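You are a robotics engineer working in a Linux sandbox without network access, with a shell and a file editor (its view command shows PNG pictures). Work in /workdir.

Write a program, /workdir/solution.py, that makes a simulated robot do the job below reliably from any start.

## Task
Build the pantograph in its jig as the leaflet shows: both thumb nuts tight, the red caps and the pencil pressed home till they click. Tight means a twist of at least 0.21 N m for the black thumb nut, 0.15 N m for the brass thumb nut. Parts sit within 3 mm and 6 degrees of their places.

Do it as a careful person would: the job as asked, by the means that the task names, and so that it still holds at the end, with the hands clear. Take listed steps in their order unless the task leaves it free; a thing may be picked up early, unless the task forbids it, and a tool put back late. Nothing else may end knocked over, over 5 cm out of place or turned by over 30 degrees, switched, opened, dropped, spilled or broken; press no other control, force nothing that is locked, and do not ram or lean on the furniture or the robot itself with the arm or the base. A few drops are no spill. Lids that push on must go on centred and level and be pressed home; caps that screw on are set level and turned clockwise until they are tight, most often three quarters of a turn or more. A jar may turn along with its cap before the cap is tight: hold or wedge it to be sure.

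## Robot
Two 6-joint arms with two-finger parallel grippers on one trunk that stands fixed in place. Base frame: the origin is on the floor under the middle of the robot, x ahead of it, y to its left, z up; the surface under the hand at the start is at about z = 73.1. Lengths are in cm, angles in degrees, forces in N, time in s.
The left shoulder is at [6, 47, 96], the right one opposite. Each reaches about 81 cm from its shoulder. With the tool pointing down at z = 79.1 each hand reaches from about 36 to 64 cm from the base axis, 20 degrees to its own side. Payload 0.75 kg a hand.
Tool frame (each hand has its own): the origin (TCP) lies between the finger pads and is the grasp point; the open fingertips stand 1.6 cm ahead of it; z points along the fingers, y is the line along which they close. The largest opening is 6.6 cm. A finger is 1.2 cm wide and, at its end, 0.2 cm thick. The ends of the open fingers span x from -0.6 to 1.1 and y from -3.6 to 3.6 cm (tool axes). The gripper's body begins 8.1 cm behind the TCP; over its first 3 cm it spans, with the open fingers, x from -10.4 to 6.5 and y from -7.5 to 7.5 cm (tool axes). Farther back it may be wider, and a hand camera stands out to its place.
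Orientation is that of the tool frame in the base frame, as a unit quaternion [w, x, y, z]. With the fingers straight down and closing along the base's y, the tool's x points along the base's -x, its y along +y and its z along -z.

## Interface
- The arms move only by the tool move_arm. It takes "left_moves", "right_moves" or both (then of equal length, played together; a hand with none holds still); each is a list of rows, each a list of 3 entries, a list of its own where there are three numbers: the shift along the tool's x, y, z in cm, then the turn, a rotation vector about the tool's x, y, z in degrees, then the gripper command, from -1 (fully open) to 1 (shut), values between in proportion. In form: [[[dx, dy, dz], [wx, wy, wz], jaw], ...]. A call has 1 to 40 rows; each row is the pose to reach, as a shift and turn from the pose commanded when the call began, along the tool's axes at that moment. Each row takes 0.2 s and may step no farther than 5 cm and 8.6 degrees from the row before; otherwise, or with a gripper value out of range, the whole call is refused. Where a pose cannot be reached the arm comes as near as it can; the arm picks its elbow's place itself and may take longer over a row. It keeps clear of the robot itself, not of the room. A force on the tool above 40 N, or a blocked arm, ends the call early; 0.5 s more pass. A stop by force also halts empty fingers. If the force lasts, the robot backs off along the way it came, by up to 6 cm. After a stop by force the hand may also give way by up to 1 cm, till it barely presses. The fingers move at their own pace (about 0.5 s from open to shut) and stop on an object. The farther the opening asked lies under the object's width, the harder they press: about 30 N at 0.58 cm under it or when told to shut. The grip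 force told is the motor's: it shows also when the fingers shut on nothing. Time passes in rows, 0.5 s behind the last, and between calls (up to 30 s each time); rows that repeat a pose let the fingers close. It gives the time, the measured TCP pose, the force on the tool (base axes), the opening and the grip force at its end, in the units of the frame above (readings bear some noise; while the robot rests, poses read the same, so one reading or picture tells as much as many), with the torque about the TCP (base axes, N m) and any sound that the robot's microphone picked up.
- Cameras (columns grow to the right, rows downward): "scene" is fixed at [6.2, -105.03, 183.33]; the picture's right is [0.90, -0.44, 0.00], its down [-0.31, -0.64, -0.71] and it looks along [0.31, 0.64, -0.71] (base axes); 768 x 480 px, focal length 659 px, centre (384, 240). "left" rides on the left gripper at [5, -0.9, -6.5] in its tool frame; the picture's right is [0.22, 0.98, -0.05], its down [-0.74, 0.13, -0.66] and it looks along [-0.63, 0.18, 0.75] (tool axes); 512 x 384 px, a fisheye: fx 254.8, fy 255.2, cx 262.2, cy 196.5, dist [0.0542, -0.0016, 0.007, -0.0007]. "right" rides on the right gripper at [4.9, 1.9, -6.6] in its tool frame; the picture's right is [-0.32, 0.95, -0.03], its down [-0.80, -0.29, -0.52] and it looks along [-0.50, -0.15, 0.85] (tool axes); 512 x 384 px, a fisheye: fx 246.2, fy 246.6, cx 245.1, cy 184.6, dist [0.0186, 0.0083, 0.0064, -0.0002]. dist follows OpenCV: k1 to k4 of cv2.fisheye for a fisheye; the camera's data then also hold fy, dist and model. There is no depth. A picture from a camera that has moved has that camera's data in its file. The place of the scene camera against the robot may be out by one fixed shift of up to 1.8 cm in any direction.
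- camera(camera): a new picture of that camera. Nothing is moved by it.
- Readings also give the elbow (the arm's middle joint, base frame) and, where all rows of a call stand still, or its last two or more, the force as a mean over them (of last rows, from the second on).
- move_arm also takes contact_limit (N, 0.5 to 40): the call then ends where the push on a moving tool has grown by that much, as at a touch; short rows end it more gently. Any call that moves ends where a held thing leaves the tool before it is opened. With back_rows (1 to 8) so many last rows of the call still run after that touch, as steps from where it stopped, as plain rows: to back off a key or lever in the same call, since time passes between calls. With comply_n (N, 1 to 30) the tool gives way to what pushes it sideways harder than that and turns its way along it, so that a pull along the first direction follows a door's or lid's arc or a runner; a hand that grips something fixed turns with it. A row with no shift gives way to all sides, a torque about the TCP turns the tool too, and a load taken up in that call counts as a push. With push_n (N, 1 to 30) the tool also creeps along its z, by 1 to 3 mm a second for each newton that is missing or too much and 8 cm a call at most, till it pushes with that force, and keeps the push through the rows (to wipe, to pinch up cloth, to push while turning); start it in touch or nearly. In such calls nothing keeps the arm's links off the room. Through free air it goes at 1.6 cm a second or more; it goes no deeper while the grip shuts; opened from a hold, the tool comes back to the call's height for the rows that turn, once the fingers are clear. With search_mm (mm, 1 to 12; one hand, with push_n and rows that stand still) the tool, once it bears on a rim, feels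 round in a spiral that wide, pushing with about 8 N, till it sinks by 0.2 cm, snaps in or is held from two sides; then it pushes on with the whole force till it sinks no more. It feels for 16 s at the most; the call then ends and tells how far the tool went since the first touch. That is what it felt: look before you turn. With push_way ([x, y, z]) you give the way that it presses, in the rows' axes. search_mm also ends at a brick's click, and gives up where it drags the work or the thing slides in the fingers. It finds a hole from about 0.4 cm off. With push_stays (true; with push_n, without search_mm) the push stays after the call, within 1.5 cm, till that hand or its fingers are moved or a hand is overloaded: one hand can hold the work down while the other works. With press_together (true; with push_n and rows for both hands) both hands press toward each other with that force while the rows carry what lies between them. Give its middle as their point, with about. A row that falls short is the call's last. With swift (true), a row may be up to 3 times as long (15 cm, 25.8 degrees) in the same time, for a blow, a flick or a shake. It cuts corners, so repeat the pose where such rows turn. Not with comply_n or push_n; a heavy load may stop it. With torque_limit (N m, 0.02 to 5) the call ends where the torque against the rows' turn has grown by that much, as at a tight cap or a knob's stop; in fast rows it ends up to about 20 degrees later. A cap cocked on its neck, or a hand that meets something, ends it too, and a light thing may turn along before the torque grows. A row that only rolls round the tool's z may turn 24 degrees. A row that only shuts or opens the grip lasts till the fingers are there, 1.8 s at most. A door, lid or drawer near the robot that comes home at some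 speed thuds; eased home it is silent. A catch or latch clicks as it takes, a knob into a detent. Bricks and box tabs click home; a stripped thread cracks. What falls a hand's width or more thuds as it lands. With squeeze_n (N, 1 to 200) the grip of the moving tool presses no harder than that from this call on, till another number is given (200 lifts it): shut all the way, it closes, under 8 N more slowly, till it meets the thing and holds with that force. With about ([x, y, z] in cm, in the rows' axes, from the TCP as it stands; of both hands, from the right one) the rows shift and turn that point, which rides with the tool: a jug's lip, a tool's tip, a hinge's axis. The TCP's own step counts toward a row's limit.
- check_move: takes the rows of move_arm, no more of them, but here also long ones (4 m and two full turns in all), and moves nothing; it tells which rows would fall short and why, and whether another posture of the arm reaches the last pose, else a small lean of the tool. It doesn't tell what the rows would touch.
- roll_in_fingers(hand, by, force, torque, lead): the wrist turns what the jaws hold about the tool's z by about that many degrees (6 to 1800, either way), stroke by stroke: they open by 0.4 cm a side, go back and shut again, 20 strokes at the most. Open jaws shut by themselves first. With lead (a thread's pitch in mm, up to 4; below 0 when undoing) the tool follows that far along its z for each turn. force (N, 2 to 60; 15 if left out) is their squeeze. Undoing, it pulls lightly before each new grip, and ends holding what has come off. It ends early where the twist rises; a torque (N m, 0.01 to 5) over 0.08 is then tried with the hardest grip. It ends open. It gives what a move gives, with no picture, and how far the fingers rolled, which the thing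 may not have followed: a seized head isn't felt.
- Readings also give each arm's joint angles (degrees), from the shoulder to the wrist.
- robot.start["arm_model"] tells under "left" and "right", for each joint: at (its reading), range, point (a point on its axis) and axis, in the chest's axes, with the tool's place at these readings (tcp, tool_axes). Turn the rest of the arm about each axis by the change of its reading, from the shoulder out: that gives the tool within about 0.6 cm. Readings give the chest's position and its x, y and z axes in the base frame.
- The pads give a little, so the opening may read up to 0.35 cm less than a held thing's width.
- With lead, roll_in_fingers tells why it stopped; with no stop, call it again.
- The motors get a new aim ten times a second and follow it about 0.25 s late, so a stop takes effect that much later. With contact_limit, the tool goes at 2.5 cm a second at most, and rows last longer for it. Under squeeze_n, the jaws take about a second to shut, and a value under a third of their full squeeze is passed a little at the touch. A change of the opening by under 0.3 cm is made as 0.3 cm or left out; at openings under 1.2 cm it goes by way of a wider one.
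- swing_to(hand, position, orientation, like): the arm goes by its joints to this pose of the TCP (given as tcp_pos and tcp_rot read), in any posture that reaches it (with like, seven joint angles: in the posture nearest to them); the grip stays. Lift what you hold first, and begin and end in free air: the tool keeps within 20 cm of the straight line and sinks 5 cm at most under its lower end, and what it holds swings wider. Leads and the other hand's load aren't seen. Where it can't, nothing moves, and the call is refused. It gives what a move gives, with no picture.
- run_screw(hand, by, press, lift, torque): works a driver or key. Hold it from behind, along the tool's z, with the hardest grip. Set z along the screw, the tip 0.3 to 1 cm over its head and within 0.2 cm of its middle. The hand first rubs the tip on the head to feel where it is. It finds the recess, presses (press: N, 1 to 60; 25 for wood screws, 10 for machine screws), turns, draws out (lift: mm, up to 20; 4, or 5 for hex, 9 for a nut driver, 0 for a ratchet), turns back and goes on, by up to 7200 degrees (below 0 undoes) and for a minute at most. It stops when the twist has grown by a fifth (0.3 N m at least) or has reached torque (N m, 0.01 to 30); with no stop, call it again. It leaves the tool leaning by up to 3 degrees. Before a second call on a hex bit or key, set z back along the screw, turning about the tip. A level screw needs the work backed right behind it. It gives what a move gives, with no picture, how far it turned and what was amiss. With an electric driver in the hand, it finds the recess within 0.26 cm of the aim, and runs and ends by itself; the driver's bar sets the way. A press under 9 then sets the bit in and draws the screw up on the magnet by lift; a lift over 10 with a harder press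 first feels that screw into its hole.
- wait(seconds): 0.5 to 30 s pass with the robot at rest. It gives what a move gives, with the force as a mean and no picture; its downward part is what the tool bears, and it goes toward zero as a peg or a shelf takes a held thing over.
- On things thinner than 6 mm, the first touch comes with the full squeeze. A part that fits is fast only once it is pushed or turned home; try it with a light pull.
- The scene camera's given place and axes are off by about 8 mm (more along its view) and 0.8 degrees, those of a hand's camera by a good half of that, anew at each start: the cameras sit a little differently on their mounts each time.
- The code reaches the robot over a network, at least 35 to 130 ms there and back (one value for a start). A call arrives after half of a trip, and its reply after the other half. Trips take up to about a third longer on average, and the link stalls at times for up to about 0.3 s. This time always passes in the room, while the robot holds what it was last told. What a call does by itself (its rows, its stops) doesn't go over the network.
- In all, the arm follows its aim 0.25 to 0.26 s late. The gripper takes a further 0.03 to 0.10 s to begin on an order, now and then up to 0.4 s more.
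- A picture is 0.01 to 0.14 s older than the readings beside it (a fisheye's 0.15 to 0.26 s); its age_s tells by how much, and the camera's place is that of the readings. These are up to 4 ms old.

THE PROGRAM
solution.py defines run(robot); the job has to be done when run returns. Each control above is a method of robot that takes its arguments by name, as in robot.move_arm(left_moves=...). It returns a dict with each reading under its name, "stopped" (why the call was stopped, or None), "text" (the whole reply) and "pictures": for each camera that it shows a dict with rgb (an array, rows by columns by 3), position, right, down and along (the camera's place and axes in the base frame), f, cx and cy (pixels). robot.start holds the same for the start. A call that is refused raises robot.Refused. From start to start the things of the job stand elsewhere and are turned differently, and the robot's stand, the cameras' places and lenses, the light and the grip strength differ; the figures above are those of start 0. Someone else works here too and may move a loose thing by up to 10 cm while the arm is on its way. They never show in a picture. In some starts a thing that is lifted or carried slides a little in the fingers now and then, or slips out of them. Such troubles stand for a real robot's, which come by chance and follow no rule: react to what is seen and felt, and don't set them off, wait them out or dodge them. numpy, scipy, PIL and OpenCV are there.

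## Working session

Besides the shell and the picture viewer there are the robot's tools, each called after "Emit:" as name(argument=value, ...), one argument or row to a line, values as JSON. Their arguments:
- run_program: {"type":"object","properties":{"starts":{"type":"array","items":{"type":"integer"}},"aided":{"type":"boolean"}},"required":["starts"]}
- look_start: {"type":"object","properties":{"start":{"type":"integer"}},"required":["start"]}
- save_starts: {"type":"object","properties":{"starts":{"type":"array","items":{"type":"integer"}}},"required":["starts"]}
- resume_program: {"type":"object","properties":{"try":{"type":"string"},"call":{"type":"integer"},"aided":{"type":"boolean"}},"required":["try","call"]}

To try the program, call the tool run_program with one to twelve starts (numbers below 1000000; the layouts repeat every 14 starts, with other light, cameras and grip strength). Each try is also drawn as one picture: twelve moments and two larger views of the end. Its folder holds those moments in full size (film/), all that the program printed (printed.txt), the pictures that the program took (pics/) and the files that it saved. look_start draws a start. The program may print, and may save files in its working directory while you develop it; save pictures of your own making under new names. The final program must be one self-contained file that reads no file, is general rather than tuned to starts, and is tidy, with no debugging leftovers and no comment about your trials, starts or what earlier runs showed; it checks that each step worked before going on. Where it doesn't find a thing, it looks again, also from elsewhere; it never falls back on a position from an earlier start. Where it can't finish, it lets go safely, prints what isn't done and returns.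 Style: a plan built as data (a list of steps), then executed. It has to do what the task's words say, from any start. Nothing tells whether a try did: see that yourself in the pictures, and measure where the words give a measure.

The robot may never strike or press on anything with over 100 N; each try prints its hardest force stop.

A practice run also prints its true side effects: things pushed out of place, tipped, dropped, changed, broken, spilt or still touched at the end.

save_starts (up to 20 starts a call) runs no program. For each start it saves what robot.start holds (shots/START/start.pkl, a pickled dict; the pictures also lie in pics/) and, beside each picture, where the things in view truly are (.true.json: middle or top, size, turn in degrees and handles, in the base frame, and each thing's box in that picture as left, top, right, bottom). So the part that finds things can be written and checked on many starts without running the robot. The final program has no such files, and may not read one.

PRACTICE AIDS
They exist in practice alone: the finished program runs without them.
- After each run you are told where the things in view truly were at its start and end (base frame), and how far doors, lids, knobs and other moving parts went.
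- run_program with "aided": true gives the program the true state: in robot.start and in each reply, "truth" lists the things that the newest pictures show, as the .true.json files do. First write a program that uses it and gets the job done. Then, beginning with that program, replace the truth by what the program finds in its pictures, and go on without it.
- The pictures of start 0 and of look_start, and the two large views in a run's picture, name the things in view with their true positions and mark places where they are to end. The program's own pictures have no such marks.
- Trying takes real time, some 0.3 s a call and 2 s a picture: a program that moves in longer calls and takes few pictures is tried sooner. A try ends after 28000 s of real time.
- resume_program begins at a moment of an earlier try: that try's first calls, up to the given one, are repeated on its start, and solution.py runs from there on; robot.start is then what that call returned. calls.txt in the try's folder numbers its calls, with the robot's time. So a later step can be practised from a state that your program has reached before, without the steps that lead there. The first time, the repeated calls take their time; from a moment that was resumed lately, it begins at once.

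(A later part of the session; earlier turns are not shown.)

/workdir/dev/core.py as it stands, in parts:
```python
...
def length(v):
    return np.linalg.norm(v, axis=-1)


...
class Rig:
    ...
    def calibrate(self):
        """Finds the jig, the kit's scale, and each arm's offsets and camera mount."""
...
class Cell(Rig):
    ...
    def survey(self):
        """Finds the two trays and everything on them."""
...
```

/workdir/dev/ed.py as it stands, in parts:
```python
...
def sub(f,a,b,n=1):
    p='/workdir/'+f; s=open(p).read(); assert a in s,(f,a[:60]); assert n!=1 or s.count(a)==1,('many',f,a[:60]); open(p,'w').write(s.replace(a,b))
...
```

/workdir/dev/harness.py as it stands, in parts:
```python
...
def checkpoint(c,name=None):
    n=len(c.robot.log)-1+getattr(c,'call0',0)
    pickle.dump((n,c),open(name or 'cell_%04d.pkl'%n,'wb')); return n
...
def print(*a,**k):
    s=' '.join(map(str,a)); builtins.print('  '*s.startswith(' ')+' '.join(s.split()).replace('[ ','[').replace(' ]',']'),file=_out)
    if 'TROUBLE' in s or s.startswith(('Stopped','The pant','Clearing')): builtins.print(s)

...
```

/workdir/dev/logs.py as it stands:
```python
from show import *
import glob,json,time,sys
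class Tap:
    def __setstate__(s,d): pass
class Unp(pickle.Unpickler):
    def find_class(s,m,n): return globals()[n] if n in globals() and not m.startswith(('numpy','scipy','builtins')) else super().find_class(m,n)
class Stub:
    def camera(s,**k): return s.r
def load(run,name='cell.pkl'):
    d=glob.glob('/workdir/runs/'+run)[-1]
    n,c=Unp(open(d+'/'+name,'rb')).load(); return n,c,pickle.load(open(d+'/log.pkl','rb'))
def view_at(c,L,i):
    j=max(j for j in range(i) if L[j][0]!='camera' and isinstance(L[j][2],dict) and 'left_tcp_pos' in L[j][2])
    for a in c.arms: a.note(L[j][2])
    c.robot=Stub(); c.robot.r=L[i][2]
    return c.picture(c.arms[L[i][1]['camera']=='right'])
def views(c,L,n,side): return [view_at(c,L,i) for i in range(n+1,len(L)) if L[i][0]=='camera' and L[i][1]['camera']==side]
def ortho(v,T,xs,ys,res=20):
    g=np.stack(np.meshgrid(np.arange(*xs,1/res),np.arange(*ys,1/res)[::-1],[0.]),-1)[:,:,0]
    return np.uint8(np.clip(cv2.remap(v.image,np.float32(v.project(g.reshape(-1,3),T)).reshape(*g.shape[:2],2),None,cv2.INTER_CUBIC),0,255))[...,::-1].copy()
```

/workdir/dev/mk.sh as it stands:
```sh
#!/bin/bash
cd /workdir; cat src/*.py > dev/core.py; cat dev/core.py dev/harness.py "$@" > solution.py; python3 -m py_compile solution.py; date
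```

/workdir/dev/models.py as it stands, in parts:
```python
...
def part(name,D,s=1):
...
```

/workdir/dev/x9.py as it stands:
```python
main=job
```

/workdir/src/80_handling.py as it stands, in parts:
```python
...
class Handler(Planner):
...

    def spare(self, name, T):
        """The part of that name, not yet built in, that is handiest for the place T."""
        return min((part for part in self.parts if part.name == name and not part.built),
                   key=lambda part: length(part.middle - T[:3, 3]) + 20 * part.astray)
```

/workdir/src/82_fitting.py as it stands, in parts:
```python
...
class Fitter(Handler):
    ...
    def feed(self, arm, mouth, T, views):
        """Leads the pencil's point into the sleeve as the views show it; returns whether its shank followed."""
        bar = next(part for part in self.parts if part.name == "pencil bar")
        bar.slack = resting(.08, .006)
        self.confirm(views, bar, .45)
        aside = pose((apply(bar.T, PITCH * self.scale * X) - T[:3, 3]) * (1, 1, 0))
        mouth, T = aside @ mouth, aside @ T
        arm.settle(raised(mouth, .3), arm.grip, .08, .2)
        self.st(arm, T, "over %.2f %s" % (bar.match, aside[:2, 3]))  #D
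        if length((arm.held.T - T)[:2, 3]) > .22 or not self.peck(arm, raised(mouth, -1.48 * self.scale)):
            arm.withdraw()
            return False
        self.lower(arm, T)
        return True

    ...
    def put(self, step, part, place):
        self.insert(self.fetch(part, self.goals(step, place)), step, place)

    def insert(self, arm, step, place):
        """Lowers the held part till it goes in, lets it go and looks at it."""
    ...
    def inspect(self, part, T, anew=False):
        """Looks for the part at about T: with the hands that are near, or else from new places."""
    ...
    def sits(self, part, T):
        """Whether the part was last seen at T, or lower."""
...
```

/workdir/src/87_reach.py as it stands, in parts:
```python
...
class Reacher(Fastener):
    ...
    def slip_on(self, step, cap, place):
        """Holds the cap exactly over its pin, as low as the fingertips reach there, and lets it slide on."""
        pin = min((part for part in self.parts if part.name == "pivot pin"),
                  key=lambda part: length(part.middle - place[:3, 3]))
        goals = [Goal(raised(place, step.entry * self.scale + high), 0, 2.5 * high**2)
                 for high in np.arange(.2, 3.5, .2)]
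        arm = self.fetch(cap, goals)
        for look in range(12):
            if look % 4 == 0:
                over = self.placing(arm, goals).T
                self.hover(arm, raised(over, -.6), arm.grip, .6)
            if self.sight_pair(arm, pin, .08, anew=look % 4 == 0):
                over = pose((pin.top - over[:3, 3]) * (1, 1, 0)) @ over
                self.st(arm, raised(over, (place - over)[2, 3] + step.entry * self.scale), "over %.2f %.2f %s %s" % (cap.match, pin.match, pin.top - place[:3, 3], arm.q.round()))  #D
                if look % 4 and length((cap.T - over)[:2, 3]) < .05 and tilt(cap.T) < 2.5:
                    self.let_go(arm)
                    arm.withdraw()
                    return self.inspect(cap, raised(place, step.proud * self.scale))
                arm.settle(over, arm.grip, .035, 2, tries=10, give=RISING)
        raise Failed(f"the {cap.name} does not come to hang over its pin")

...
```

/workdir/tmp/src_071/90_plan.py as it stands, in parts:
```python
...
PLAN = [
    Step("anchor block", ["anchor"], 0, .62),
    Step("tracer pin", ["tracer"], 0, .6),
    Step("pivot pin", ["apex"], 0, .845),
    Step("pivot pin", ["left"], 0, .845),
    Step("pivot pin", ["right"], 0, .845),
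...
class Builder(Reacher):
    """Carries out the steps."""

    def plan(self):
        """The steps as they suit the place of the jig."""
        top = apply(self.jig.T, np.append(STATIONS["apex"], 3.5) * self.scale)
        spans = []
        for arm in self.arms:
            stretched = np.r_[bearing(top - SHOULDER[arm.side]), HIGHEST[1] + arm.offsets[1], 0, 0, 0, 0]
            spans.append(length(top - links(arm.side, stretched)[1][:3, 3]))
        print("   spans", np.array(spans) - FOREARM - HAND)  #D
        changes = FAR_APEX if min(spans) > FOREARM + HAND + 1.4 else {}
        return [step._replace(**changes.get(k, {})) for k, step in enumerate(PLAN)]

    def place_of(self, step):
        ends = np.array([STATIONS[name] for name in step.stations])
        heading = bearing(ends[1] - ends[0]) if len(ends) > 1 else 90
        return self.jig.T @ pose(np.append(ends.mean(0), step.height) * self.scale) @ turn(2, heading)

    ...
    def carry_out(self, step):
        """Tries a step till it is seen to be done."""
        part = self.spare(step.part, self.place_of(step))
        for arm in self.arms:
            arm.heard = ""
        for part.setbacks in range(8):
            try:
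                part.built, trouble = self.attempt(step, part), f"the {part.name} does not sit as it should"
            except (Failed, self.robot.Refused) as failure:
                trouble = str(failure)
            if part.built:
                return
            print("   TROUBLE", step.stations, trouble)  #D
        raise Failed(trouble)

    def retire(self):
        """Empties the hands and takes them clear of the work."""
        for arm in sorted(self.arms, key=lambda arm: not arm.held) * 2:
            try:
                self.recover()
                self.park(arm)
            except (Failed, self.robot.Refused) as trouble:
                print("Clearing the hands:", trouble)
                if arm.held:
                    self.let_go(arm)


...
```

```bash
cd /workdir/dev && ./mk.sh dev/x9.py && ls ../runs | tail -30 && python3 t4.py "[0]" $(ls ../runs | grep -E '^(074|071)')
```

```text
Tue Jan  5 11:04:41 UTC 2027
064_start79
065_start71
066_start71
067_start71
068_start71
069_start71
070_start71
071_start80
071_start81
071_start82
071_start83
071_start84
071_start85
071_start86
071_start87
071_start88
071_start89
072_start89
073_start89
074_start100
074_start103
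074_start90
074_start91
074_start92
074_start93
074_start94
074_start95
074_start96
074_start97
075_start100
== 071_start80
anchor blo anchor r lean 35 tip [-0. 1.] q [49. 33.] ->[ 41. 102. -6. 3. 6.] cant 0 l lean 0 tip [-0. 0.9] q [ 63. -30.] ->[52. 65. -0. 67. 43.] cant 4.5 t0.7
== 071_start81
anchor blo anchor r lean 5 tip [-0. 0.8] q [ 85. -75.] ->[ 58. 56. -3. 71. -28.] cant 0 l lean 0 tip [0. 0.8] q [63. 30.] ->[56. 58. -0. 71. 54.] cant 4.5 t0.7
== 071_start82
anchor blo anchor r lean 40 tip [0.4 2.1] q [ 82. -72.] ->[ 65. 44. 9. 37. -14.] cant 4.5 t0.4
== 071_start83
anchor blo anchor r lean 25 tip [0.2 0.9] q [ 80. -41.] ->[42. 93. -1. 20. 1.] cant 0 l lean 0 tip [-0. 0.8] q [63. 59.] ->[53. 63. 0. 69. 54.] cant 4.5 t0.8
== 071_start84
anchor blo anchor r lean 0 tip [0. 0.9] q [77. 8.] ->[54. 63. 0. 64. 30.] cant 0 l lean 5 tip [-0. 0.9] q [70. -0.] ->[58. 53. -3. 71. 44.] cant 4.5 t0.8
== 071_start85
anchor blo anchor r lean 0 tip [0. 0.9] q [100. 55.] ->[ 55. 63. -0. 62. -30.] cant 0 l lean 0 tip [0. 0.9] q [63. 30.] ->[51. 70. -0. 64. 55.] cant 4.5 t0.7
== 071_start86
anchor blo anchor r lean 40 tip [0.3 0.9] q [ 41. -72.] ->[ 51. 82. 54. 49. -111.] cant 0 l lean 0 tip [-0. 0.8] q [63. -0.] ->[50. 70. 0. 65. 51.] cant 4.5 t0.7
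== 071_start87
anchor blo anchor r lean 0 tip [-0. 0.8] q [64. 8.] ->[55. 63. -0. 63. 0.] cant 0 l lean 0 tip [-0. 0.8] q [ 63. -30.] ->[42. 87. 0. 56. 50.] cant 4.5 t0.7
== 071_start88
anchor blo anchor r lean 40 tip [0.2 2. ] q [ 70. -67.] ->[ 61. 53. -25. 37. 40.] cant 4.5 t0.4
== 071_start89
anchor blo anchor r lean 25 tip [0.2 0.9] q [ 77. -15.] ->[42. 93. -1. 20. 1.] cant 0 l lean 0 tip [-0. 0.8] q [64. 60.] ->[49. 72. 0. 63. 49.] cant 4.5 t0.8
== 074_start100
anchor blo anchor r lean 45 tip [0.3 0.9] q [ 47. -81.] ->[ 52. 83. 61. 51. -118.] cant 0 l lean 0 tip [-0. 0.8] q [63. -0.] ->[49. 70. 0. 64. 51.] cant 4.5 t0.7
== 074_start103
anchor blo anchor r lean 25 tip [0.2 0.9] q [ 77. -16.] ->[42. 93. -1. 20. 1.] cant 0 l lean 0 tip [-0. 0.8] q [63. 60.] ->[49. 72. 0. 63. 49.] cant 4.5 t0.9
== 074_start90
anchor blo anchor r lean 10 tip [-0. 0.9] q [ 55. -34.] ->[48. 77. -0. 45. 0.] cant 0 l lean 0 tip [-0. 0.9] q [ 63. -30.] ->[51. 68. -0. 65. 53.] cant 4.5 t0.8
== 074_start91
anchor blo anchor r lean 30 tip [-0.2 0.9] q [ 68. -115.] ->[59. 59. 31. 71. 66.] cant 0 l lean 5 tip [0. 0.8] q [ 70. -33.] ->[50. 69. -3. 62. 44.] cant 4.5 t0.8
== 074_start92
anchor blo anchor r lean 30 tip [-0. 0.8] q [73. 5.] ->[40. 98. -1. 12. 1.] cant 0 l lean 0 tip [-0. 0.8] q [ 63. -30.] ->[51. 66. 0. 67. 51.] cant 4.5 t0.7
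== 074_start93
anchor blo anchor r lean 0 tip [-0. 0.8] q [101. 38.] ->[ 55. 63. 1. 62. -30.] cant 0 l lean 5 tip [0. 0.8] q [70. 33.] ->[54. 63. -4. 64. 42.] cant 4.5 t0.7
== 074_start94
anchor blo anchor r lean 35 tip [0. 1.] q [50. 33.] ->[ 40. 102. -4. 3. 4.] cant 0 l lean 0 tip [-0. 0.9] q [ 63. -30.] ->[53. 65. -0. 67. 43.] cant 4.5 t0.7
== 074_start95
anchor blo anchor r lean 5 tip [-0. 0.8] q [ 85. -75.] ->[ 58. 55. -3. 71. -28.] cant 0 l lean 0 tip [0. 0.8] q [63. 30.] ->[56. 57. -0. 71. 54.] cant 4.5 t0.9
== 074_start96
anchor blo anchor r lean 40 tip [0.2 2.1] q [85. 43.] ->[ 68. 37. -24. 46. 40.] cant 4.5 t0.4
== 074_start97
anchor blo anchor r lean 25 tip [0.2 0.9] q [ 80. -41.] ->[42. 93. -1. 20. 1.] cant 0 l lean 0 tip [-0. 0.8] q [63. 59.] ->[53. 63. 0. 69. 54.] cant 4.5 t0.8
```

```bash
cd /workdir && cat src/00_* src/40_*
```

```text
"""Builds the pantograph in its jig.

The jig doubles as a calibration target: a few hand-camera pictures of it give
each arm's joint offsets and camera mount.  From then on every part is found,
and followed in the fingers, by fitting the edges of a small solid model to the
pictures.  PLAN lists the leaflet's steps; each one is carried out and checked.

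Lengths are in cm and joint angles in degrees; poses are 4 x 4 matrices.
"""
import itertools
from collections import namedtuple

import cv2
import numpy as np
from scipy.optimize import least_squares
from scipy.spatial import ConvexHull, cKDTree
from scipy.spatial.transform import Rotation


class Failed(Exception):
    """A step, or a part of one, did not work."""


# -------------------------------------------------------------------- arms

OPEN, STRIDE = 6.6, 4.8                          # the widest opening and the longest row
SLOT = 1.3                                       # how much wider than a part the fingers open round it
PARKED = np.array([0, -25, 115, 0, 75, 0.])
DROOP = np.array([0, 0, .26, 0, .1, 0])          # reading less aim, in the middle of the friction
FRICTION = np.array([.11, 0, .5, .1, .3, .12])
STIFFNESS = np.array([.75, 3.1, 4.5, 1.36, 2, .18])    # N m per degree


def nodding(q):
    """The step that turns the tool in the arm's plane."""
    return about(turn(2, q[0])[:3, 1])


def solve(side, q, T, grip=np.eye(4), give=None):
    """Joint angles near q that bring `grip`, a frame on the tool, as near as can be to T.

    With `give`, a unit step, the shoulder keeps still, and the tool strays that way to make up for it.
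    """
    start, q = q, np.array(q, float)
    weight, drag = np.diag([1, 1, 1, 6, 6, 6.]), np.array([.003, .003, .003, .015, .003, .003])**2
    if give is not None:
        weight -= .867 * weight @ np.outer(give, give)
        drag[1] = 900
    for _ in range(8):
        now = forward(side, q) @ grip
        J, gap = weight @ jacobian(side, q, now[:3, 3]), weight @ difference(T, now)
        step = np.linalg.solve(J.T @ J + np.diag(drag + .004 * length(gap[:3])),
                               J.T @ gap + drag * (start - q))
        q += step
        if np.abs(step).max() < .01:
            break
    return q


class Arm:
    """One arm.  Joint angles are the true ones, that is, readings plus calibrated offsets."""

    def __init__(self, robot, side):
        self.robot, self.side, self.other = robot, side, None
        self.offsets = np.zeros(6)
        self.base = np.eye(4)            # from the arm's own frame to the common one
        self.sag = {-1: 3.4, 1: .3}      # the shoulder's lag when it lifts and when it lowers
        self.trim = np.zeros((2, 6))     # what the last small moves add to the aims and to the friction
        self.opening = OPEN
        self.held, self.grip = None, np.eye(4)
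        self.heard = ""
        self.note(robot.start)
        self.aim, self.adrift = self.reading, True
        picture = robot.start["pictures"][side]
        axes = Rotation.from_matrix(np.array([picture[k] for k in ("right", "down", "along")]).T)
        self.mount = inv(self.tool) @ pose(picture["position"], axes.as_matrix())
        self.white = None

    def note(self, reply):
        self.reply, self.reading = reply, read_joints(self.side, reply)
        self.width, self.force = reply[self.side + "_grip_width"], np.array(reply[self.side + "_force"])
        self.heard += "".join(line for line in reply["text"].splitlines() if line.startswith("heard"))
        if self.held:
            self.held.T = self.tool @ self.grip

    def order(self, control, **arguments):
        """Calls a control of the robot.  The idle arm may shift meanwhile, and a stop resets both arms' aims."""
        reply, widths = control(**arguments), {arm: arm.width for arm in (self, self.other)}
        stopped = bool(reply["stopped"]) or "measured one" in reply["text"]
        for arm in widths:
            arm.note(reply)
            if stopped:
                arm.aim, arm.adrift = arm.reading, True
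        for arm, width in widths.items():
            if arm.held and (arm.width < .1 or f"({arm.side} hand): the held thing left the tool" in reply["text"]):
                part, arm.held = arm.held, None
                part.astray = True
                arm.fingers(width + SLOT)
                raise Failed(f"the {part.name} slipped from the fingers")
        return not stopped

    @property
    def q(self):
        return self.reading + self.offsets

    @property
    def tool(self):
        return self.tool_at(self.q)

    @property
    def twist(self):
        """The torque with which the hand turns clockwise about its own axis."""
        return -np.dot(self.reply[self.side + "_ft_torque"], forward(self.side, self.reading)[:3, 2])

    def tool_at(self, q):
        return self.base @ forward(self.side, q)

    def joints_for(self, T):
        return inverse(self.side, inv(self.base) @ T)

    def near(self, q, T, **how):
        return solve(self.side, q, inv(self.base) @ T, **how)

    def outward(self, T):
        """Level axes with x from the shoulder towards T."""
        return turn(2, bearing(T[:3, 3] - SHOULDER[self.side]))[:3, :3]

    def reaches(self, q):
        readings = q - self.offsets
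        return ((readings > LOWEST + 3) & (readings < HIGHEST - (3, 0, 3, 3, 3, 3))).all(-1)

    def bodies(self, q, width):
        """The solids of the arm's far end, fingers first, with their poses at the joint angles."""
        frames = links(self.side, q)
        tool = self.base @ frames[5]
        jaws = [pose(sign * Y * width / 2, np.diag([1, sign, 1])) for sign in (1, -1)]
        return [(FINGER, tool @ jaw) for jaw in jaws] + [(PALM, tool), (LOWER_ARM, self.base @ frames[3])]

    def shift(self, q, by):
        """Joint angles from q on that move the tool along a straight line."""
        T, path, count = self.tool_at(q), [q], int(np.ceil(length(by) / 2))
        for k in range(count):
            path.append(self.near(path[-1], pose(by * ((k + 1) / count)**1.3) @ T))
        return path

    def load(self, q):
        """The weight's moment about the shoulder; about 1 at the jig."""
        frames = links(self.side, q)
        out = [length(frames[k][..., :2, 3] - SHOULDER[self.side][:2]) for k in (1, 3, 5)]
        return np.maximum(.3, (.45 * out[0] + .41 * out[1] + .14 * out[2]) / 43.5)

    def swing(self, aim):
        """Aims at joint readings outright, which also tells exactly what the command is."""
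        T = forward(self.side, aim)
        if self.order(self.robot.swing_to, hand=self.side, position=T[:3, 3].tolist(),
                      orientation=np.roll(Rotation.from_matrix(T[:3, :3]).as_quat(), 1).tolist(),
                      like=np.insert(aim * JOINT_SIGN[self.side], 2, 0).tolist()):
            self.aim, self.adrift = aim, False

    def play(self, aims, **options):
        """Sends joint aims as rows; returns False if the robot stopped the call."""
        rows, aims = [self.aim], list(np.clip(aims, LOWEST, HIGHEST - .05))
        while aims:
            step = difference(forward(self.side, aims[0]), forward(self.side, rows[-1]))
            count = int(max(length(step[:3]), 34 * length(step[3:])) / STRIDE) + 1
            if count > 1:
                aims[:1] = np.linspace(rows[-1], aims[0], count + 1)[1:]
            else:
                rows.append(aims.pop(0))
        for first in range(1, len(rows), 40):
            batch = np.array(rows[first:first + 40])
            steps = inv(forward(self.side, self.aim)) @ forward(self.side, batch)
            spins = Rotation.from_matrix(steps[:, :3, :3]).as_rotvec(degrees=True)
            jaw = float(np.clip(1 - 2 * self.opening / OPEN, -1, 1))
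            moves = [[step[:3, 3].tolist(), spin.tolist(), jaw] for step, spin in zip(steps, spins)]
            if not self.order(self.robot.move_arm, **{self.side + "_moves": moves}, **options):
                return False
            self.aim = batch[-1]
            self.adrift |= "out of reach" in self.reply["text"]
        return True

    def follow(self, path, rest=0, learn=True, **options):
        """Moves along joint angles, one to a row, aiming past them by the joints' friction."""
        path = np.array([self.q, *path])
        moves = np.diff(path, axis=0)
        ways, way = [], np.zeros(6)
        for move in [moves[0], *moves]:
            way = np.clip(way + move / (.3 * FRICTION + .02), -1, 1)
            ways.append(way)
        ways, load = np.array(ways), self.load(path)
        lag = DROOP - (FRICTION + self.trim[1]) * ways
        lag[:, 1] = load * np.interp(ways[:, 1], (-1, 1), (self.sag[-1], self.sag[1]))
        aims = path - self.offsets - lag + self.trim[0]
        if abs(aims[0, 1] - self.aim[1]) < .5 or len(path) == 2:
            aims = aims[1:]
        done = self.play([*aims] + [aims[-1]] * rest, **options)
        if done and learn and abs(way[1]) == 1 and abs(path[-1, 1] - path[max(0, len(path) - 5), 1]) > 1:
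            sag = (self.reading[1] - self.aim[1]) / load[-1]
            self.sag[way[1]] += np.clip(.3 * (sag - self.sag[way[1]]), -.3, .3)
        return done

    def glide(self, q, rest=0):
        self.trim[:] = 0
        return self.follow(between(self.q, q), rest)

    def creep(self, T, grip, pace=.4, give=None):
        """Takes `grip` straight to T while its friction holds the shoulder; returns the aimed angles."""
        start, path = self.tool @ grip, [self.q]
        give = nodding(self.q) if give is None else give
        gap = difference(T, start)
        count = int(max(length(gap[:3]), 4 * length(gap[3:])) / pace) + 1
        for k in range(count):
            path.append(self.near(path[-1], nudge(start, gap * (k + 1) / count), grip=grip, give=give))
        self.follow(path[1:])
        return path[-1]

    def settle(self, T, grip, across, upright=.12, tries=6, points=np.zeros((1, 3)), give=None):
        """Creeps through free air till the points of `grip` are that near their places, or at last nearly so."""
        for lenience in [1] * (tries - 1) + [1.6, 2, 2.4, 2.8, 3.2]:
            start, goal = self.q, self.creep(T, grip, give=give)
            miss = np.clip(goal - self.q, -.5, .5) * (1, 0, 1, 1, 1, 1)
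            self.trim += .3 * miss, .25 * miss * np.tanh(10 * (goal - start))
            gaps = (apply(self.tool @ grip, points) - apply(T, points)) / lenience
            if length(gaps[:, :2]).max() < across and abs(gaps[:, 2].mean()) < upright:
                return
        print("   unsettled", gaps * lenience, self.q.round())  #D

    def bear(self, path, down, outs=0, aside=0, **options):
        """Presses `grip`, which is in touch, down, outwards and aside with about these forces along a path."""
        T = forward(self.side, path[0]) @ self.grip
        forces = (np.outer(outs, X) + aside * Y - down * Z) @ self.outward(T).T
        torques = forces @ np.degrees(jacobian(self.side, path[0], T[:3, 3])[:3]) / 100
        lag = DROOP - FRICTION * (0, 0, 1, 0, 0, 0)
        lag[1] = self.load(path[0]) * (.65 * self.sag[1] + .35 * self.sag[-1])
        return self.play(path - self.offsets - lag + self.trim[0] + torques / STIFFNESS, **options)

    def ease(self):
        """Stops bearing down."""
        if not self.adrift:
            self.follow([self.q], rest=1)

    def withdraw(self):
        self.creep(raised(self.tool, 2.5), np.eye(4))

    def arc(self, T, grip, pace):
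        """Joint angles that turn `grip` about the vertical through T, as far as a still shoulder allows."""
        heading, path, leans = bearing((self.tool @ grip)[:3, 0]), [self.q], [90]
        while True:
            q = self.near(path[-1], pose(T[:3, 3]) @ turn(2, heading + pace * len(path)), grip=grip,
                          give=self.hinge(path[-1], grip))
            leans.append(tilt(self.tool_at(q) @ grip))
            if abs(q[5]) > max(166, abs(path[-1][5])) or leans[-1] > max(4, leans[-2]):
                return path[1:] or path
            path.append(q)

    def hinge(self, q, grip):
        """How the tool gives as it turns `grip`; a leaning tool rocks on its pads."""
        return about(forward(self.side, q)[:3, 1]) if tilt(grip) < 177 else nodding(q)

    def fingers(self, opening, **options):
        self.opening = min(opening, OPEN)
        self.play([self.aim] * 2, **options)


def between(a, b):
    """Joint angles from after a up to b, in steps that make an easy pace."""
    span = np.abs(b - a)
    count = int(max(span[:3].max() / 3, span[3:5].max() / 6, span[5] / 7.5)) + 1
    return np.linspace(a, b, count + 1)[1:]
```

```bash
cd /workdir && cat src/60_*
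```

```text
# --------------------------------------------------- moving about, and finding

KIT = {"right": ["red cap"] * 3 + ["pencil stand", "pencil", "brass thumb nut", "tracer stand", "tracer pin",
                                   "black thumb nut", "anchor block"] + ["pivot pin"] * 3,
       "left": ["pencil bar", "anchor bar", "short bar", "short bar"]}
AMPLE = 3.                               # clearances are not told apart beyond this
DETOURS = [(0, 0), (2.5, 0), (5, 0), (2.5, 7), (8, 0), (6, 7), (2.5, 15), (12, 0), (9, 15), (17, 0),
           (5, 25), (13, 25), (24, 10)]      # how far a way rises, and how far it is drawn in


def resting(across, yaw, height=.04, tip=.01):
    """The slack of a thing that lies on a level top."""
    return np.diag([across, across, height, tip, tip, yaw])


class Cell(Rig):
    """All that is known about the things on the table, and how to get round among them."""

    def __init__(self, robot):
        super().__init__(robot)
        self.parts, self.stands, self.walls, self.trays = [], [], [], {}
        self.random = np.random.default_rng(0)

    def things(self, *skip):
        """What stands on the table at a known place."""
        every = [self.jig, *self.trays.values(), *self.stands, *self.parts]
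        return [thing for thing in every if thing.T is not None and thing not in skip]

    def around(self, thing):
        """What might hide a part of the thing."""
        return [other for other in self.things(thing) if other not in self.trays.values()
                and length(other.middle - thing.middle) < other.solid.radius + thing.solid.radius + 5]

    def ground(self, spots):
        """The points of the table, the trays, the jig's plate or the linkage at the given x and y."""
        spots = np.c_[spots[:, :2], np.full(len(spots), self.table + .1)]
        level = np.full(len(spots), self.table)
        slabs = [(slab, 0) for slab in (self.jig, *self.trays.values())]
        slabs += [(bar, BAR * self.scale) for bar in self.parts if bar.built and bar.name.endswith("bar")]
        for slab, top in slabs:
            planes = slab.solid.planes[0]
            under = apply(inv(slab.T), spots) * (1, 1, 0) + (top - .1) * Z
            on = (under @ planes[:, :3].T + planes[:, 3]).max(1) < 0
            level[on] = np.maximum(level[on], slab.T[2, 3] + top)
        return np.c_[spots[:, :2], level]

    # ---- keeping clear

    def gaps(self, bodies, things, floor=0.):
        """For each pose of the (solid, poses) bodies, their distance from the table and the things."""
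        gaps = np.full(len(bodies[0][1]), AMPLE)
        clouds = [apply(thing.T, thing.solid.cloud) for thing in things]
        for solid, poses in bodies:
            corners = apply(poses, solid.corners)
            low, high = corners.min(1) - AMPLE, corners.max(1) + AMPLE
            gaps = np.minimum(gaps, corners[..., 2].min(1) - self.table - floor)
            for thing, cloud in zip(things, clouds):
                near = np.flatnonzero((gaps > 0) & ((low < cloud.max(0)) & (high > cloud.min(0))).all(1))
                for i in np.array_split(near, len(near) // 200 + 1) if len(near) else ():
                    first = thing.solid.distance(apply(inv(thing.T), corners[i])).min(1)
                    close = cloud[((cloud > low[i].min(0)) & (cloud < high[i].max(0))).all(1)]
                    second = solid.distance(apply(inv(poses[i]), close)).min(1, initial=AMPLE)
                    gaps[i] = np.minimum(gaps[i], np.minimum(first, second))
        return gaps

    def clearance(self, arm, q, things, floor=0.):
        """How far the arm and its load keep from the things at each row of joint angles."""
        bodies = arm.bodies(q, max(arm.width, arm.opening))
        if arm.held:
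            bodies.append((arm.held.solid, arm.tool_at(q) @ arm.grip))
        return self.gaps(bodies, things, floor)

    def obstacles(self, arm):
        return self.things(arm.held) + self.walls + self.limbs(arm.other)

    def way_to(self, arm, q):
        """Joint angles that go up, across as low and far out as is clear, and down to q; with their clearance."""
        ends, ways = np.array([arm.q, q]), []
        heights = arm.tool_at(ends)[:, 2, 3]
        for rise, back in DETOURS:
            up, down = (arm.shift(end, Z * max(heights.min() + rise - z, least))
                        for end, z, least in zip(ends, heights, (0, 1.5)))
            for leg in up, down:
                out = (arm.tool_at(leg[-1])[:3, 3] - SHOULDER[arm.side]) * (1, 1, 0)
                leg += arm.shift(leg[-1], -unit(out) * np.clip(length(out) - 38, 0, back))[1:]
            path = np.array([*up, *between(up[-1], down[-1]), *down[-2::-1]])
            spots = arm.tool_at(path)[:, :2, 3]
            aloft = (length(spots - spots[0]) > .6) & (length(spots - spots[-1]) > .6)
            across = np.zeros(len(path), bool)
            across[len(up) - 1:len(path) - len(down) + 1] = aloft.any() or np.abs(q - arm.q).max() > 12
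            gap = min(self.clearance(arm, path[aloft | across], self.things(arm.held)).min(initial=AMPLE),
                      self.clearance(arm, path[across], self.walls).min(initial=AMPLE),
                      self.clearance(arm, path[1:], self.limbs(arm.other), -np.inf).min())
            ways.append((gap, path[1:]))
            if gap > 2:
                break
        return max(ways, key=lambda way: way[0])

    def travel(self, arm, q, rest=1, first=False):
        """Goes to q by a clear way; if this arm comes `first`, the other makes room for it."""
        if self.parked(arm):
            arm.swing(arm.aim)
        if arm.adrift:
            arm.follow(arm.shift(arm.q, 4 * Z)[1:])
            arm.swing(arm.aim)
        gap, path = self.way_to(arm, q)
        if gap < 2 and first and not arm.other.held:
            self.park(arm.other)
            gap, path = self.way_to(arm, q)
        if gap < .8:
            raise Failed(f"the {arm.side} arm finds no clear way")
        arm.trim[:] = 0
        if not arm.follow(path, rest):
            raise Failed(f"the {arm.side} arm was stopped on its way")

    def parked(self, arm):
        return np.abs(arm.q - PARKED)[:3].max() < 6

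    def park(self, arm):
        if not self.parked(arm):
            self.travel(arm, PARKED, rest=0)

    # ---- looking

    def viewpoint(self, arm, points, distance, taken, floor=0., skip=()):
        """A clear posture that shows the points, not too flatly, from elsewhere than the camera poses taken."""
        if not arm.held:
            arm.opening = max(arm.opening, 4)
        target = points.mean(0)
        q = self.facing(arm, target, *self.random.uniform(
            (distance, -80, -25, -100), (distance + 12, 80, 70, 100), (1500, 4)).T)
        q = q[arm.reaches(q) & (q[:, 4] > 8) & (q[:, 2] > 28) & (np.abs(q[:, 5]) < 120)]
        tools = arm.tool_at(q)
        eyes = (tools @ arm.mount)[:, :3, 3]
        worth = distance / length(eyes - target) - np.abs(q - arm.q).max(1) / 600
        worth -= np.maximum(0, np.ptp(points[:, :2], axis=0).max()**.5 / 8 - unit(eyes - target)[:, 2]) * 2
        if taken:
            worth += length(np.cross(unit(eyes - target)[:, None], unit(np.array(taken)[:, :3, 3] - target))).min(1)
        lowest = np.minimum(apply(tools, PALM.corners)[..., 2].min(1), tools[:, 2, 3] - 2)
        order = [i for i in np.argsort(-worth) if lowest[i] > self.table + floor]
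        blockers = [thing for thing in self.things(*skip) + self.limbs(arm.other)
                    if length(thing.middle - target) < thing.solid.radius + 12]
        sway = [Thing("limb", limb.solid, raised(limb.T, by)) for limb in self.limbs(arm.other) for by in (-3, 4)]
        best, most = None, -np.inf
        for first in range(0, len(order), 40):
            batch = np.array(order[first:first + 40])
            if worth[batch[0]] < most + .25:
                break
            for i in batch[self.clearance(arm, q[batch], self.obstacles(arm) + sway) > 2.6]:
                fingers = [Thing("limb", *body) for body in arm.bodies(q[i], arm.opening)[:2]]
                hidden = np.any([thing.hides(eyes[i], points) for thing in blockers + fingers], 0).mean()
                if worth[i] - 1.5 * hidden > most and self.way_to(arm, q[i])[0] > 1.5:
                    best, most = q[i], worth[i] - 1.5 * hidden
        if best is None:
            raise Failed(f"the {arm.side} hand finds no place to look from")
        return best

    def look(self, arm, points, distance, count, views=(), **how):
        """The given views and so many new ones."""
        views = list(views)
        for _ in range(count):
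            self.travel(arm, self.viewpoint(arm, points, distance, [view.T for view in views], **how), rest=2)
            views.append(self.picture(arm))
        return views

    def confirm(self, views, thing, least=.55):
        """Fits the thing within its slack; if the views don't bear that out, leaves it as it was."""
        before, others, solid = thing.T, self.around(thing), thing.solid
        for last in (False, False, True):
            for view in views:
                view.T = view.reckoned
            fit(views, [thing], others, [grope(views, thing, others)])
            if last or not thing.name.endswith("bar") or thing.match < .25:
                break
            # A bar's long edges fit anywhere along it, so its holes and ends are sought by themselves.
            slid = thing.T @ pose(np.outer(np.r_[0:8:.1, -8:0:.1], X))
            scores = edge_score(views, solid, slid, 0, within=.85 * self.scale) + colour_score(views, solid, slid)
            if scores.max() < scores[0] + .08:
                break
            thing.T = slid[scores.argmax()]
        if thing.match > least and thing.seen > 12:
            return True
        thing.T = before
        return False

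    def find_tray(self, views, side):
        """Outlines the blue tray that the views show, with the rails that run across it."""
        grid = np.stack(np.meshgrid(np.arange(20, 100, .25), np.arange(-80, 80, .25)), -1)
        spots = np.c_[grid.reshape(-1, 2), np.full(grid.size // 2, self.table + BOARD * self.scale)]
        blue, count = 0, 1e-6
        for view in views:
            at, shown = view.index(view.project(spots))
            blue, count = blue + shown * (likeness(view.tint[at], COLOURS["board"]) > .4), count + shown
        blue = (blue / count > .5) & (self.jig.solid.distance(apply(inv(self.jig.T), spots)) > .5)
        blue &= (spots[:, 1] > self.jig.T[1, 3]) == (side == "left")
        mask = cv2.morphologyEx(np.uint8(blue).reshape(grid.shape[:2]), cv2.MORPH_OPEN, np.ones((4, 4)))
        _, labels = cv2.connectedComponents(cv2.dilate(mask, np.ones((15, 15))))
        sizes = np.bincount(labels[mask > 0], minlength=1)
        if sizes.max() < 500:
            return None
        inside = grid[(labels == sizes.argmax()) & (mask > 0)]
        middle, (long, wide), angle = cv2.minAreaRect(np.float32(inside))
        if long < wide:
            long, wide, angle = wide, long, angle + 90
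        T = pose((*middle, spots[0, 2])) @ turn(2, angle)
        pieces = [("board", box(long / 2, wide / 2, (-BOARD * self.scale, 0)))]
        filled, stops = np.histogram((inside - middle) @ T[:2, 0], np.arange(1.5 - long / 2, long / 2 - 1.5, .3))
        if side == "left":
            ends = stops[np.flatnonzero(np.diff(np.r_[0, filled < .3 * np.median(filled), 0]))]
            pieces += [("tube", box(span, wide / 2, (0, (RAIL - BOARD) * self.scale)))
                       for span in ends.reshape(-1, 2)]
        self.trays[side] = Thing("tray", Solid(pieces), T)
        return self.trays[side]

    def candidates(self, views, solid, stances, centre, reach, count):
        """The poses round the centre at which the views show most of the solid's colours and edges."""
        step = .3 if solid.radius < 6 else .6
        offsets = np.stack(np.meshgrid(*[np.arange(-reach, reach, step)] * 2), -1).reshape(-1, 2)
        spots = self.ground(centre[:2] + offsets[length(offsets) < reach])
        tints, found = np.unique(solid.inner_tints, axis=0)[:, None], []
        for view in views:
            view.dull(self.ground(view.on_level(self.table + .3))[:, 2] == self.table, "table")
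        for stance in stances:
            cores, shows = spots + apply(stance, solid.balance)[2] * Z, 0
            for view in views:
                at, shown = view.index(view.project(cores))
                shows = shows + likeness(view.tint[at], tints).max(0) * view.odd[at] * shown
            for part in set(self.things()) & set(self.parts):
                shows *= part.solid.distance(apply(inv(part.T), cores)) > .15
            likely = np.argsort(-shows)[:min(2000, 60 + (shows > .3 * shows.max()).sum())]
            for heading in solid.headings(stance, min(20, 45 / solid.radius)):
                poses = pose(spots[likely]) @ heading
                found.append((colour_score(views, solid, poses), poses))
        enough = .6 * max(scores.max() for scores, _ in found)
        for scores, poses in found:
            tiles = np.where(scores > enough, np.floor(poses[:, :2, 3] / 6) @ (1, 100), np.nan)
            for tile in np.unique(tiles[scores > enough]):
                scores[tiles == tile] += 2.5 * edge_score(views, solid, poses[tiles == tile], 1)
        scores, poses = map(np.concatenate, zip(*found))
        marks, chosen = apply(poses, np.array([solid.middle, solid.middle + Z])), []
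        for _ in range(count):
            k = scores.argmax()
            chosen.append(poses[k])
            scores[length(marks - marks[k]).max(1) < max(.8, solid.radius / 6)] = 0
        return chosen

    def search(self, views, thing, centre, reach, misses, upright=False):
        """Seeks a thing round the centre, the less choosy the more often it was missed; returns whether it is found."""
        solid, thing.T, thing.sought = thing.solid, None, centre
        stances = [pose(POINTED.get(thing.name, 0) * self.scale * Z)] + solid.stances[1:] * (not upright)
        if thing.name.endswith("bar"):
            ways = [(RAIL - BOARD, 0)] + [(0, 0), (DECK + BAR, 0), (1, 90), (1.9, 90)] * (not upright)
            stances = [raised(turn(0, roll), high * self.scale) for high, roll in ways]
        if thing.name == "pencil" and misses:
            stances += [turn(1, lean) @ pose(-solid.high * Z * (lean > 90)) for lean in (35, 50, 65, 115, 130)]
        best, most = None, .6 if thing in self.stands or thing.name in POINTED else .72 - .045 * misses
        for T in self.candidates(views, solid, stances, centre, reach, 3 + 2 * len(stances)):
            for spin in (0, 180) if thing.name == "pencil bar" else (0,):
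                trial = Thing(thing.name, solid, T @ turn(2, spin))
                trial.slack = resting(.25, .5 / solid.radius, .08, .04 if thing.name == "pencil" else .01)
                if thing.name.endswith("bar"):
                    trial.slack[2:5] *= 1 if upright else 3
                    if self.confirm(views, trial, .25):
                        trial.slack /= 2
                if self.confirm(views, trial, .35) and not self.clashes(trial):
                    worth = trial.match + .3 * colour_score(views, solid, trial.T)
                    if thing.name == "pencil bar":
                        sleeve = self.detail(views, trial, lambda p: p[:, 2] > 1)[2].mean()
                        if sleeve < .45 and not upright:
                            sleeve, trial.T = .45, trial.T @ pose(BAR * self.scale * Z) @ turn(0, 180)
                        worth += sleeve - .55
                    if worth > most:
                        best, most = trial, worth
            if most > 1.05:
                break
        if best:
            thing.T, thing.match = best.T, best.match
            if thing.name == "anchor bar" and self.bore(views, thing, 1) > self.bore(views, thing, -1):
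                thing.T = thing.T @ turn(2, 180)
            if thing.name == "red cap":
                thing.T = max(thing.T, thing.T @ pose(solid.high * Z) @ turn(0, 180),
                              key=lambda T: self.hollow(views, T))
            if thing.name == "pencil" and tilt(thing.T) > 30:
                thing.T = self.right_way_round(views, thing)
        thing.astray = not best
        return bool(best)

    def clashes(self, thing):
        """Whether the thing would take up the room of a known part."""
        inside = apply(thing.T, thing.solid.inner)
        return any((part.solid.distance(apply(inv(part.T), inside)) < 0).mean() > .25
                   for part in self.parts if part.T is not None)

    def hollow(self, views, T):
        """What speaks for a dark hole in the underside of a cap at T, or, below zero, against it."""
        evidence = 0
        for view in views:
            at, shown = view.index(view.project(lathe((.15, 0), (.55, 0), sides=8) * self.scale, T))
            middle, rim = view.image[at][:, 0].reshape(2, -1) + 4
            facing = -T[:3, 2] @ unit((view.T - T)[:3, 3])
            evidence += shown.all() * max(facing - .25, 0) * (np.log(np.median(rim) / middle.min()) - .12)
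        return evidence

    def right_way_round(self, views, pencil):
        """The pencil's pose, or the one turned end for end about its collar if the views show that better."""
        twin = Thing(pencil.name, pencil.solid, pencil.T @ pose(2 * COLLAR * self.scale * Z) @ turn(0, 180))
        twin.slack = resting(.15, .04, .15, .04)
        if not self.confirm(views, twin, .35):
            return pencil.T
        print("   twin", pencil.match, twin.match, *[colour_score(views, t.solid, t.T) for t in (pencil, twin)])  #D
        return max(pencil, twin, key=lambda thing: thing.match + colour_score(views, thing.solid, thing.T)).T

    def bore(self, views, bar, end):
        """The radius that the views show for the hole at one end of a long bar."""
        middle = (end * PITCH * self.scale, 0)
        points, offsets, weights = self.detail(views, bar, lambda p: length(p[:, :2] - middle) < .6)
        return np.average(np.append(length(points[:, :2] - middle) - offsets, .4 * self.scale),
                          weights=np.append(weights, .1))

    def detail(self, views, thing, chosen):
        """The chosen edge points of the thing, with how far outside them the views' edges lie, and how surely."""
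        found = [(np.zeros((1, 3)), [0], [0])]
        for view in views:
            edges = view.edges(thing.solid, thing.T, spacing=1)
            edges = Edges(*(column[chosen(edges.points)] for column in edges))
            if len(edges.points):
                offset, weight = view.offsets(view.project(edges.points, thing.T), edges, 1.3)
                pixel = length(apply(thing.T, edges.points) - view.T[:3, 3]) / view.focal[0]
                found.append((edges.points, offset * pixel, weight))
        return [np.concatenate(column) for column in zip(*found)]

    def fence(self):
        """Walls off the robot's platform, and the leaflet's room behind the jig up to the trays."""
        apex = apply(self.jig.T, np.append(STATIONS["apex"], -PLATE) * self.scale)
        wings = []
        for side, sign in (("left", 1), ("right", -1)):
            width = 22
            if side in self.trays:
                tray = apply(self.trays[side].T, self.trays[side].solid.cloud) - apex
                width = (sign * tray[tray[:, 0] > 6, 1]).min(initial=38) - 1
            wings.append(np.array([(x, y, z) for y in (0, sign * width) for z in (0, 29)
                                   for x in (3.4 - abs(y) / 9 + z / 4, 26)]))
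        self.walls = [Thing("platform", PLATFORM, np.eye(4)),
                      Thing("leaflet", Solid([("white", wing) for wing in wings]), pose(apex))]

    def survey(self):
        """Finds the two trays and everything on them."""
        solids = make_parts(self.scale)
        self.fence()
        for arm in self.arms:
            sought = [Thing(name, solids[name], None) for name in KIT[arm.side]]
            for thing in sought:
                (self.stands if thing.name.endswith("stand") else self.parts).append(thing)
            for k, (x, y) in enumerate(((54, 38), (42, 46), (62, 32))):
                centre = np.array([x, y * np.sign(SHOULDER[arm.side][1]), self.table])
                self.travel(arm, self.facing(arm, centre, 40, 0, 15, 0), rest=2)
                views = [self.picture(arm)]
                for corner in (0, 0), (.5, .4), (-.5, .4), (-.5, -.4), (.5, -.4), None:
                    tray = self.find_tray(views, arm.side)
                    if tray:
                        self.fence()
                        centre = tray.T[:3, 3]
                    if tray and corner:
                        spot = apply(tray.T, np.append(tray.solid.high[:2] * corner, 2))
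                        views = self.look(arm, spot[None], 24, 1, views, floor=13)
                if arm.side in self.trays and all([self.search(views, thing, centre, 19 + 4 * k, k, k == 0)
                                                   for thing in sought if thing.T is None]):
                    break
            self.park(arm)
```

```bash
cd /workdir && cat dev/ed.py && cat dev/harness.py && grep -n "#D" src/* | grep -v "print(\|self.st(" 
```

```text
"""Tiny editing helpers."""
import re
def sub(f,a,b,n=1):
    p='/workdir/'+f; s=open(p).read(); assert a in s,(f,a[:60]); assert n!=1 or s.count(a)==1,('many',f,a[:60]); open(p,'w').write(s.replace(a,b))
def put(f,text):
    """Replace the def/class of the same name and indentation."""
    text=text.strip('\n'); m=re.match(r'( *)(def|class) (\w+)',text); p='/workdir/'+f; s=open(p).read()
    a=re.search(r'^%s%s %s\b'%m.groups(),s,re.M); assert a,(f,m.group(3))
    b=re.search(r'\n+(?= {0,%d}[^ \n])|\n*\Z'%len(m.group(1)),s[a.start():])
    open(p,'w').write(s[:a.start()]+text+s[a.start()+b.start():])
# ---- development harness (not part of the final program)
import pickle, time, sys, traceback, os
np.set_printoptions(precision=2,suppress=True,linewidth=200)
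class Tap:
    """Logs every call and reply."""
    def __init__(s,robot): s._r=robot; s.Refused=robot.Refused; s.start=robot.start; s.log=[('start',{},dict(robot.start))]; s.truth={}
    def __getstate__(s): return {}
    def __setstate__(s,d): pass
    def __getattr__(s,name):
        if name.startswith('_'): raise AttributeError(name)
        def call(**k):
            try: r=getattr(s._r,name)(**k)
            except s.Refused as e: s.log.append((name,k,str(e))); print('   REFUSED',name,e); raise
            s.log.append((name,k,dict(r)))
            if r.get('truth') is not None: s.truth=r['truth']
            if name!='camera':
                extra=[l for l in r['text'].split('\n') if not l.startswith(('left_','right_','clock','chest','stops so far','stopped in')) and 'joints allow' not in l]
                if extra or r['stopped']: print('   [%d] %s:'%(len(s.log)-1,name),r['stopped'],extra)
            return r
        return call
job=run
def run(robot):
    import types; sys.modules.setdefault(__name__,types.ModuleType(__name__)).__dict__.update(globals())
    tap=Tap(robot); t=time.process_time()
    try: main(tap)
    except Exception as e: builtins.print('CRASH',repr(e),[(f.name,f.lineno) for f in traceback.extract_tb(e.__traceback__)][2:])
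    finally:
        print('cpu',round(time.process_time()-t),'calls',len(tap.log)-1)
        if getattr(robot,'replay',False) is not True: pickle.dump(tap.log,open('log.pkl','wb')); pickle.dump(SNAPS,open('snaps.pkl','wb'))
def checkpoint(c,name=None):
    n=len(c.robot.log)-1+getattr(c,'call0',0)
    pickle.dump((n,c),open(name or 'cell_%04d.pkl'%n,'wb')); return n
class Unp(pickle.Unpickler):
    def find_class(s,m,n): return globals()[n] if n in globals() and not m.startswith(('numpy','scipy','builtins')) else super().find_class(m,n)
def restore(robot,path):
    n,c=Unp(open('/workdir/runs/'+path,'rb')).load(); c.call0=n; c.robot=robot
    c.arms[0].other,c.arms[1].other=c.arms[::-1]
    for a in c.arms: a.robot=robot; a.trim=np.zeros((2,6))
    for p in c.parts: p.__dict__.setdefault('fast',False)
    return c
SNAPS=[]
def snap(c,views,thing,tag=''):
    """Keeps small crops of the views with their camera data."""
    n=len(c.robot.log)-1+getattr(c,'call0',0)
    SNAPS.append(dict(n=n,tag=tag,name=thing.name,T=thing.T,match=thing.match,scale=c.scale,jig=c.jig.T,views=[(np.uint8(np.clip(v.image+.5,0,255)),v.free,v.T,v.focal,v.centre,v.bend,v.white) for v in views]))
_confirm=Cell.confirm
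def confirm(c,views,thing,*a,**k):
    ok=_confirm(c,views,thing,*a,**k)
    if thing in c.parts: snap(c,views,thing,sys._getframe(1).f_code.co_name+('' if ok else ' NO'))
    return ok
Cell.confirm=confirm
_balance=View.balance
def balance(v,white): v.white=white; _balance(v,white)
View.balance=balance
import builtins
_out=open('trace.txt','w',buffering=1)
def print(*a,**k):
    s=' '.join(map(str,a)); builtins.print('  '*s.startswith(' ')+' '.join(s.split()).replace('[ ','[').replace(' ]',']'),file=_out)
    if 'TROUBLE' in s or s.startswith(('Stopped','The pant','Clearing')): builtins.print(s)

def tell(c,name,G):
    """True offset and tilt of a part near G, in aided runs."""
    if not globals().get('TELL') or not c.robot.start.get('truth') and not c.robot.truth: return ''
    for cam in ('scene','left','right'):
        c.robot.camera(camera=cam)
        for t in c.robot.truth:
            if t['name']==name and length(np.array(t['centre'])-G[:3,3])<10:
                return 'TRUE %s %d'%(np.array(t['centre'])-G[:3,3],t['tilt'])
src/80_handling.py:167:        before = bar.T  #D
src/82_fitting.py:22:    def st(self, arm, mouth, word):  #D
src/82_fitting.py:23:        d, axes = difference(arm.held.T, mouth), arm.outward(mouth)  #D
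src/82_fitting.py:25:  #D
```

```bash
cd /workdir && cat > tmp/e.py <<'EOF'
import sys; sys.path.insert(0,'/workdir/dev')
from ed import *
sub('src/90_plan.py','''    def retire(self):''','''    def review(self, steps):
        """The steps whose bars later work has shifted or lifted off their seats."""
        undone = []
        for step in (step for step in steps if step.part.endswith("bar")):
            goal = self.place_of(step)
            bar = self.nearest(step.part, goal)
            for _ in range(3):
                self.inspect(bar, goal, anew=True)
                if self.sits(bar, goal):
                    break
            else:
                undone.append(step)
        return undone

    def retire(self):''')
put('src/90_plan.py','''
def run(robot):
    builder, undone = Builder(robot), PLAN
    try:
        builder.calibrate()
        builder.survey()
        undone = steps = builder.plan()
        for step in steps:
            print(checkpoint(builder), step.part, step.stations)  #D
            builder.carry_out(step)
            undone = undone[1:]
        print(checkpoint(builder), "end")  #D
        undone = builder.review(steps)
        if not undone:
            print("The pantograph is built.")
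    except builder.troubles as trouble:
        print("Stopped:", trouble)
    if undone:
        print("Not done:", ", ".join(f"{step.part} at {'-'.join(step.stations)}" for step in undone))
    builder.retire()
''')
sub('src/90_plan.py','except (Failed, self.robot.Refused) as','except self.troubles as',0)
sub('src/90_plan.py','''    """Carries out the steps."""

''','''    """Carries out the steps."""

    def __init__(self, robot):
        super().__init__(robot)
        self.troubles = Failed, robot.Refused, ValueError        # the last comes of a fit that degenerates

''')
sub('src/90_plan.py','''                trouble = str(failure)
''','''                trouble = str(failure)
                if isinstance(failure, ValueError): print("TROUBLE", traceback.format_exc())  #D
''')
sub('src/80_handling.py','''    def spare(self, name, T):''','''    def nearest(self, name, T):
        return min((part for part in self.parts if part.name == name), key=lambda part: length(part.middle - T[:3, 3]))

    def spare(self, name, T):''')
sub('src/87_reach.py','''        pin = min((part for part in self.parts if part.name == "pivot pin"),
                  key=lambda part: length(part.middle - place[:3, 3]))
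''','''        pin = self.nearest("pivot pin", place)
''')
sub('src/82_fitting.py','''next(part for part in self.parts if part.name == "pencil bar")''','''self.nearest("pencil bar", T)''')
sub('dev/harness.py',"('Stopped','The pant','Clearing')","('Stopped','The pant','Clearing','Not done')")
EOF
python3 tmp/e.py && grep -n "def limbs" -A12 src/*.py && grep -n "class Thing" -A32 src/*.py
```

```text
src/50_rig.py:22:    def limbs(self, arm):
src/50_rig.py-23-        return [Thing("limb", *body) for body in arm.bodies(arm.q, arm.width)]
src/50_rig.py-24-
src/50_rig.py-25-    def picture(self, arm):
src/50_rig.py-26-        """A view from the arm's camera, with the robot's own parts left out."""
src/50_rig.py-27-        view = View(self.robot.camera(camera=arm.side)["pictures"][arm.side], arm.tool @ arm.mount)
src/50_rig.py-28-        eye, far = view.T[:3, 3], apply(view.T, view.rays * 100)
src/50_rig.py-29-        for limb in self.limbs(arm)[:2] + self.limbs(arm.other):
src/50_rig.py-30-            view.cover(limb.hides(eye, far, .06))
src/50_rig.py-31-        if arm.white is None:
src/50_rig.py-32-            at, shown = view.index(view.grid)
src/50_rig.py-33-            colours = view.image[at][shown & (view.on_level(self.table)[:, 0] < 68).reshape(shown.shape)]
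src/50_rig.py-34-            arm.white = np.median(colours[colours[:, 1] > .75 * np.percentile(colours[:, 1], 90)], 0)
src/30_vision.py:7:class Thing:
src/30_vision.py-8-    """Something on the table: its solid, where it is believed to be, and how surely."""
src/30_vision.py-9-
src/30_vision.py-10-    def __init__(self, name, solid, T):
src/30_vision.py-11-        self.name, self.solid, self.T = name, solid, T
src/30_vision.py-12-        self.slack = np.zeros((6, 6))    # maps six unit errors to a step (see nudge)
src/30_vision.py-13-        self.match = 0.                  # the share of its edges that the last pictures showed
src/30_vision.py-14-        self.seen = 0                    # how many edge points were in view there
src/30_vision.py-15-        self.astray = T is None          # it has to be looked for
src/30_vision.py-16-        self.sought = None               # where it was last looked for
src/30_vision.py-17-        self.fast, self.built, self.setbacks = False, False, 0
src/30_vision.py-18-
src/30_vision.py-19-    @property
src/30_vision.py-20-    def middle(self):
src/30_vision.py-21-        return self.sought if self.T is None else apply(self.T, self.solid.middle)
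src/30_vision.py-22-
src/30_vision.py-23-    @property
src/30_vision.py-24-    def top(self):
src/30_vision.py-25-        return apply(self.T, self.solid.high * Z)
src/30_vision.py-26-
src/30_vision.py-27-    def hides(self, eye, points, grow=-.01):
src/30_vision.py-28-        back = inv(self.T)
src/30_vision.py-29-        return self.solid.hides(apply(back, eye), apply(back, points), grow)
src/30_vision.py-30-
src/30_vision.py-31-
src/30_vision.py-32-def likeness(tint, wanted):
src/30_vision.py-33-    """From 0 to 1, how well measured tints agree with (middle, spread) pairs."""
src/30_vision.py-34-    wanted = np.asarray(wanted)
src/30_vision.py-35-    return 1 / (1 + ((((tint - wanted[..., 0, :]) / wanted[..., 1, :])**2).sum(-1) / 5)**2)
src/30_vision.py-36-
src/30_vision.py-37-
src/30_vision.py-38-class View:
src/30_vision.py-39-    """One fisheye picture with the pose of its camera."""
```

```bash
cd /workdir && cat > tmp/e.py <<'EOF'
import sys; sys.path.insert(0,'/workdir/dev')
from ed import *
sub('src/90_plan.py','''        undone = []
        for step in (''','''        self.retire()
        undone = []
        for step in (''')
EOF
python3 tmp/e.py && dev/mk.sh dev/x9.py
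```

```text
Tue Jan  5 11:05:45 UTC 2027
```

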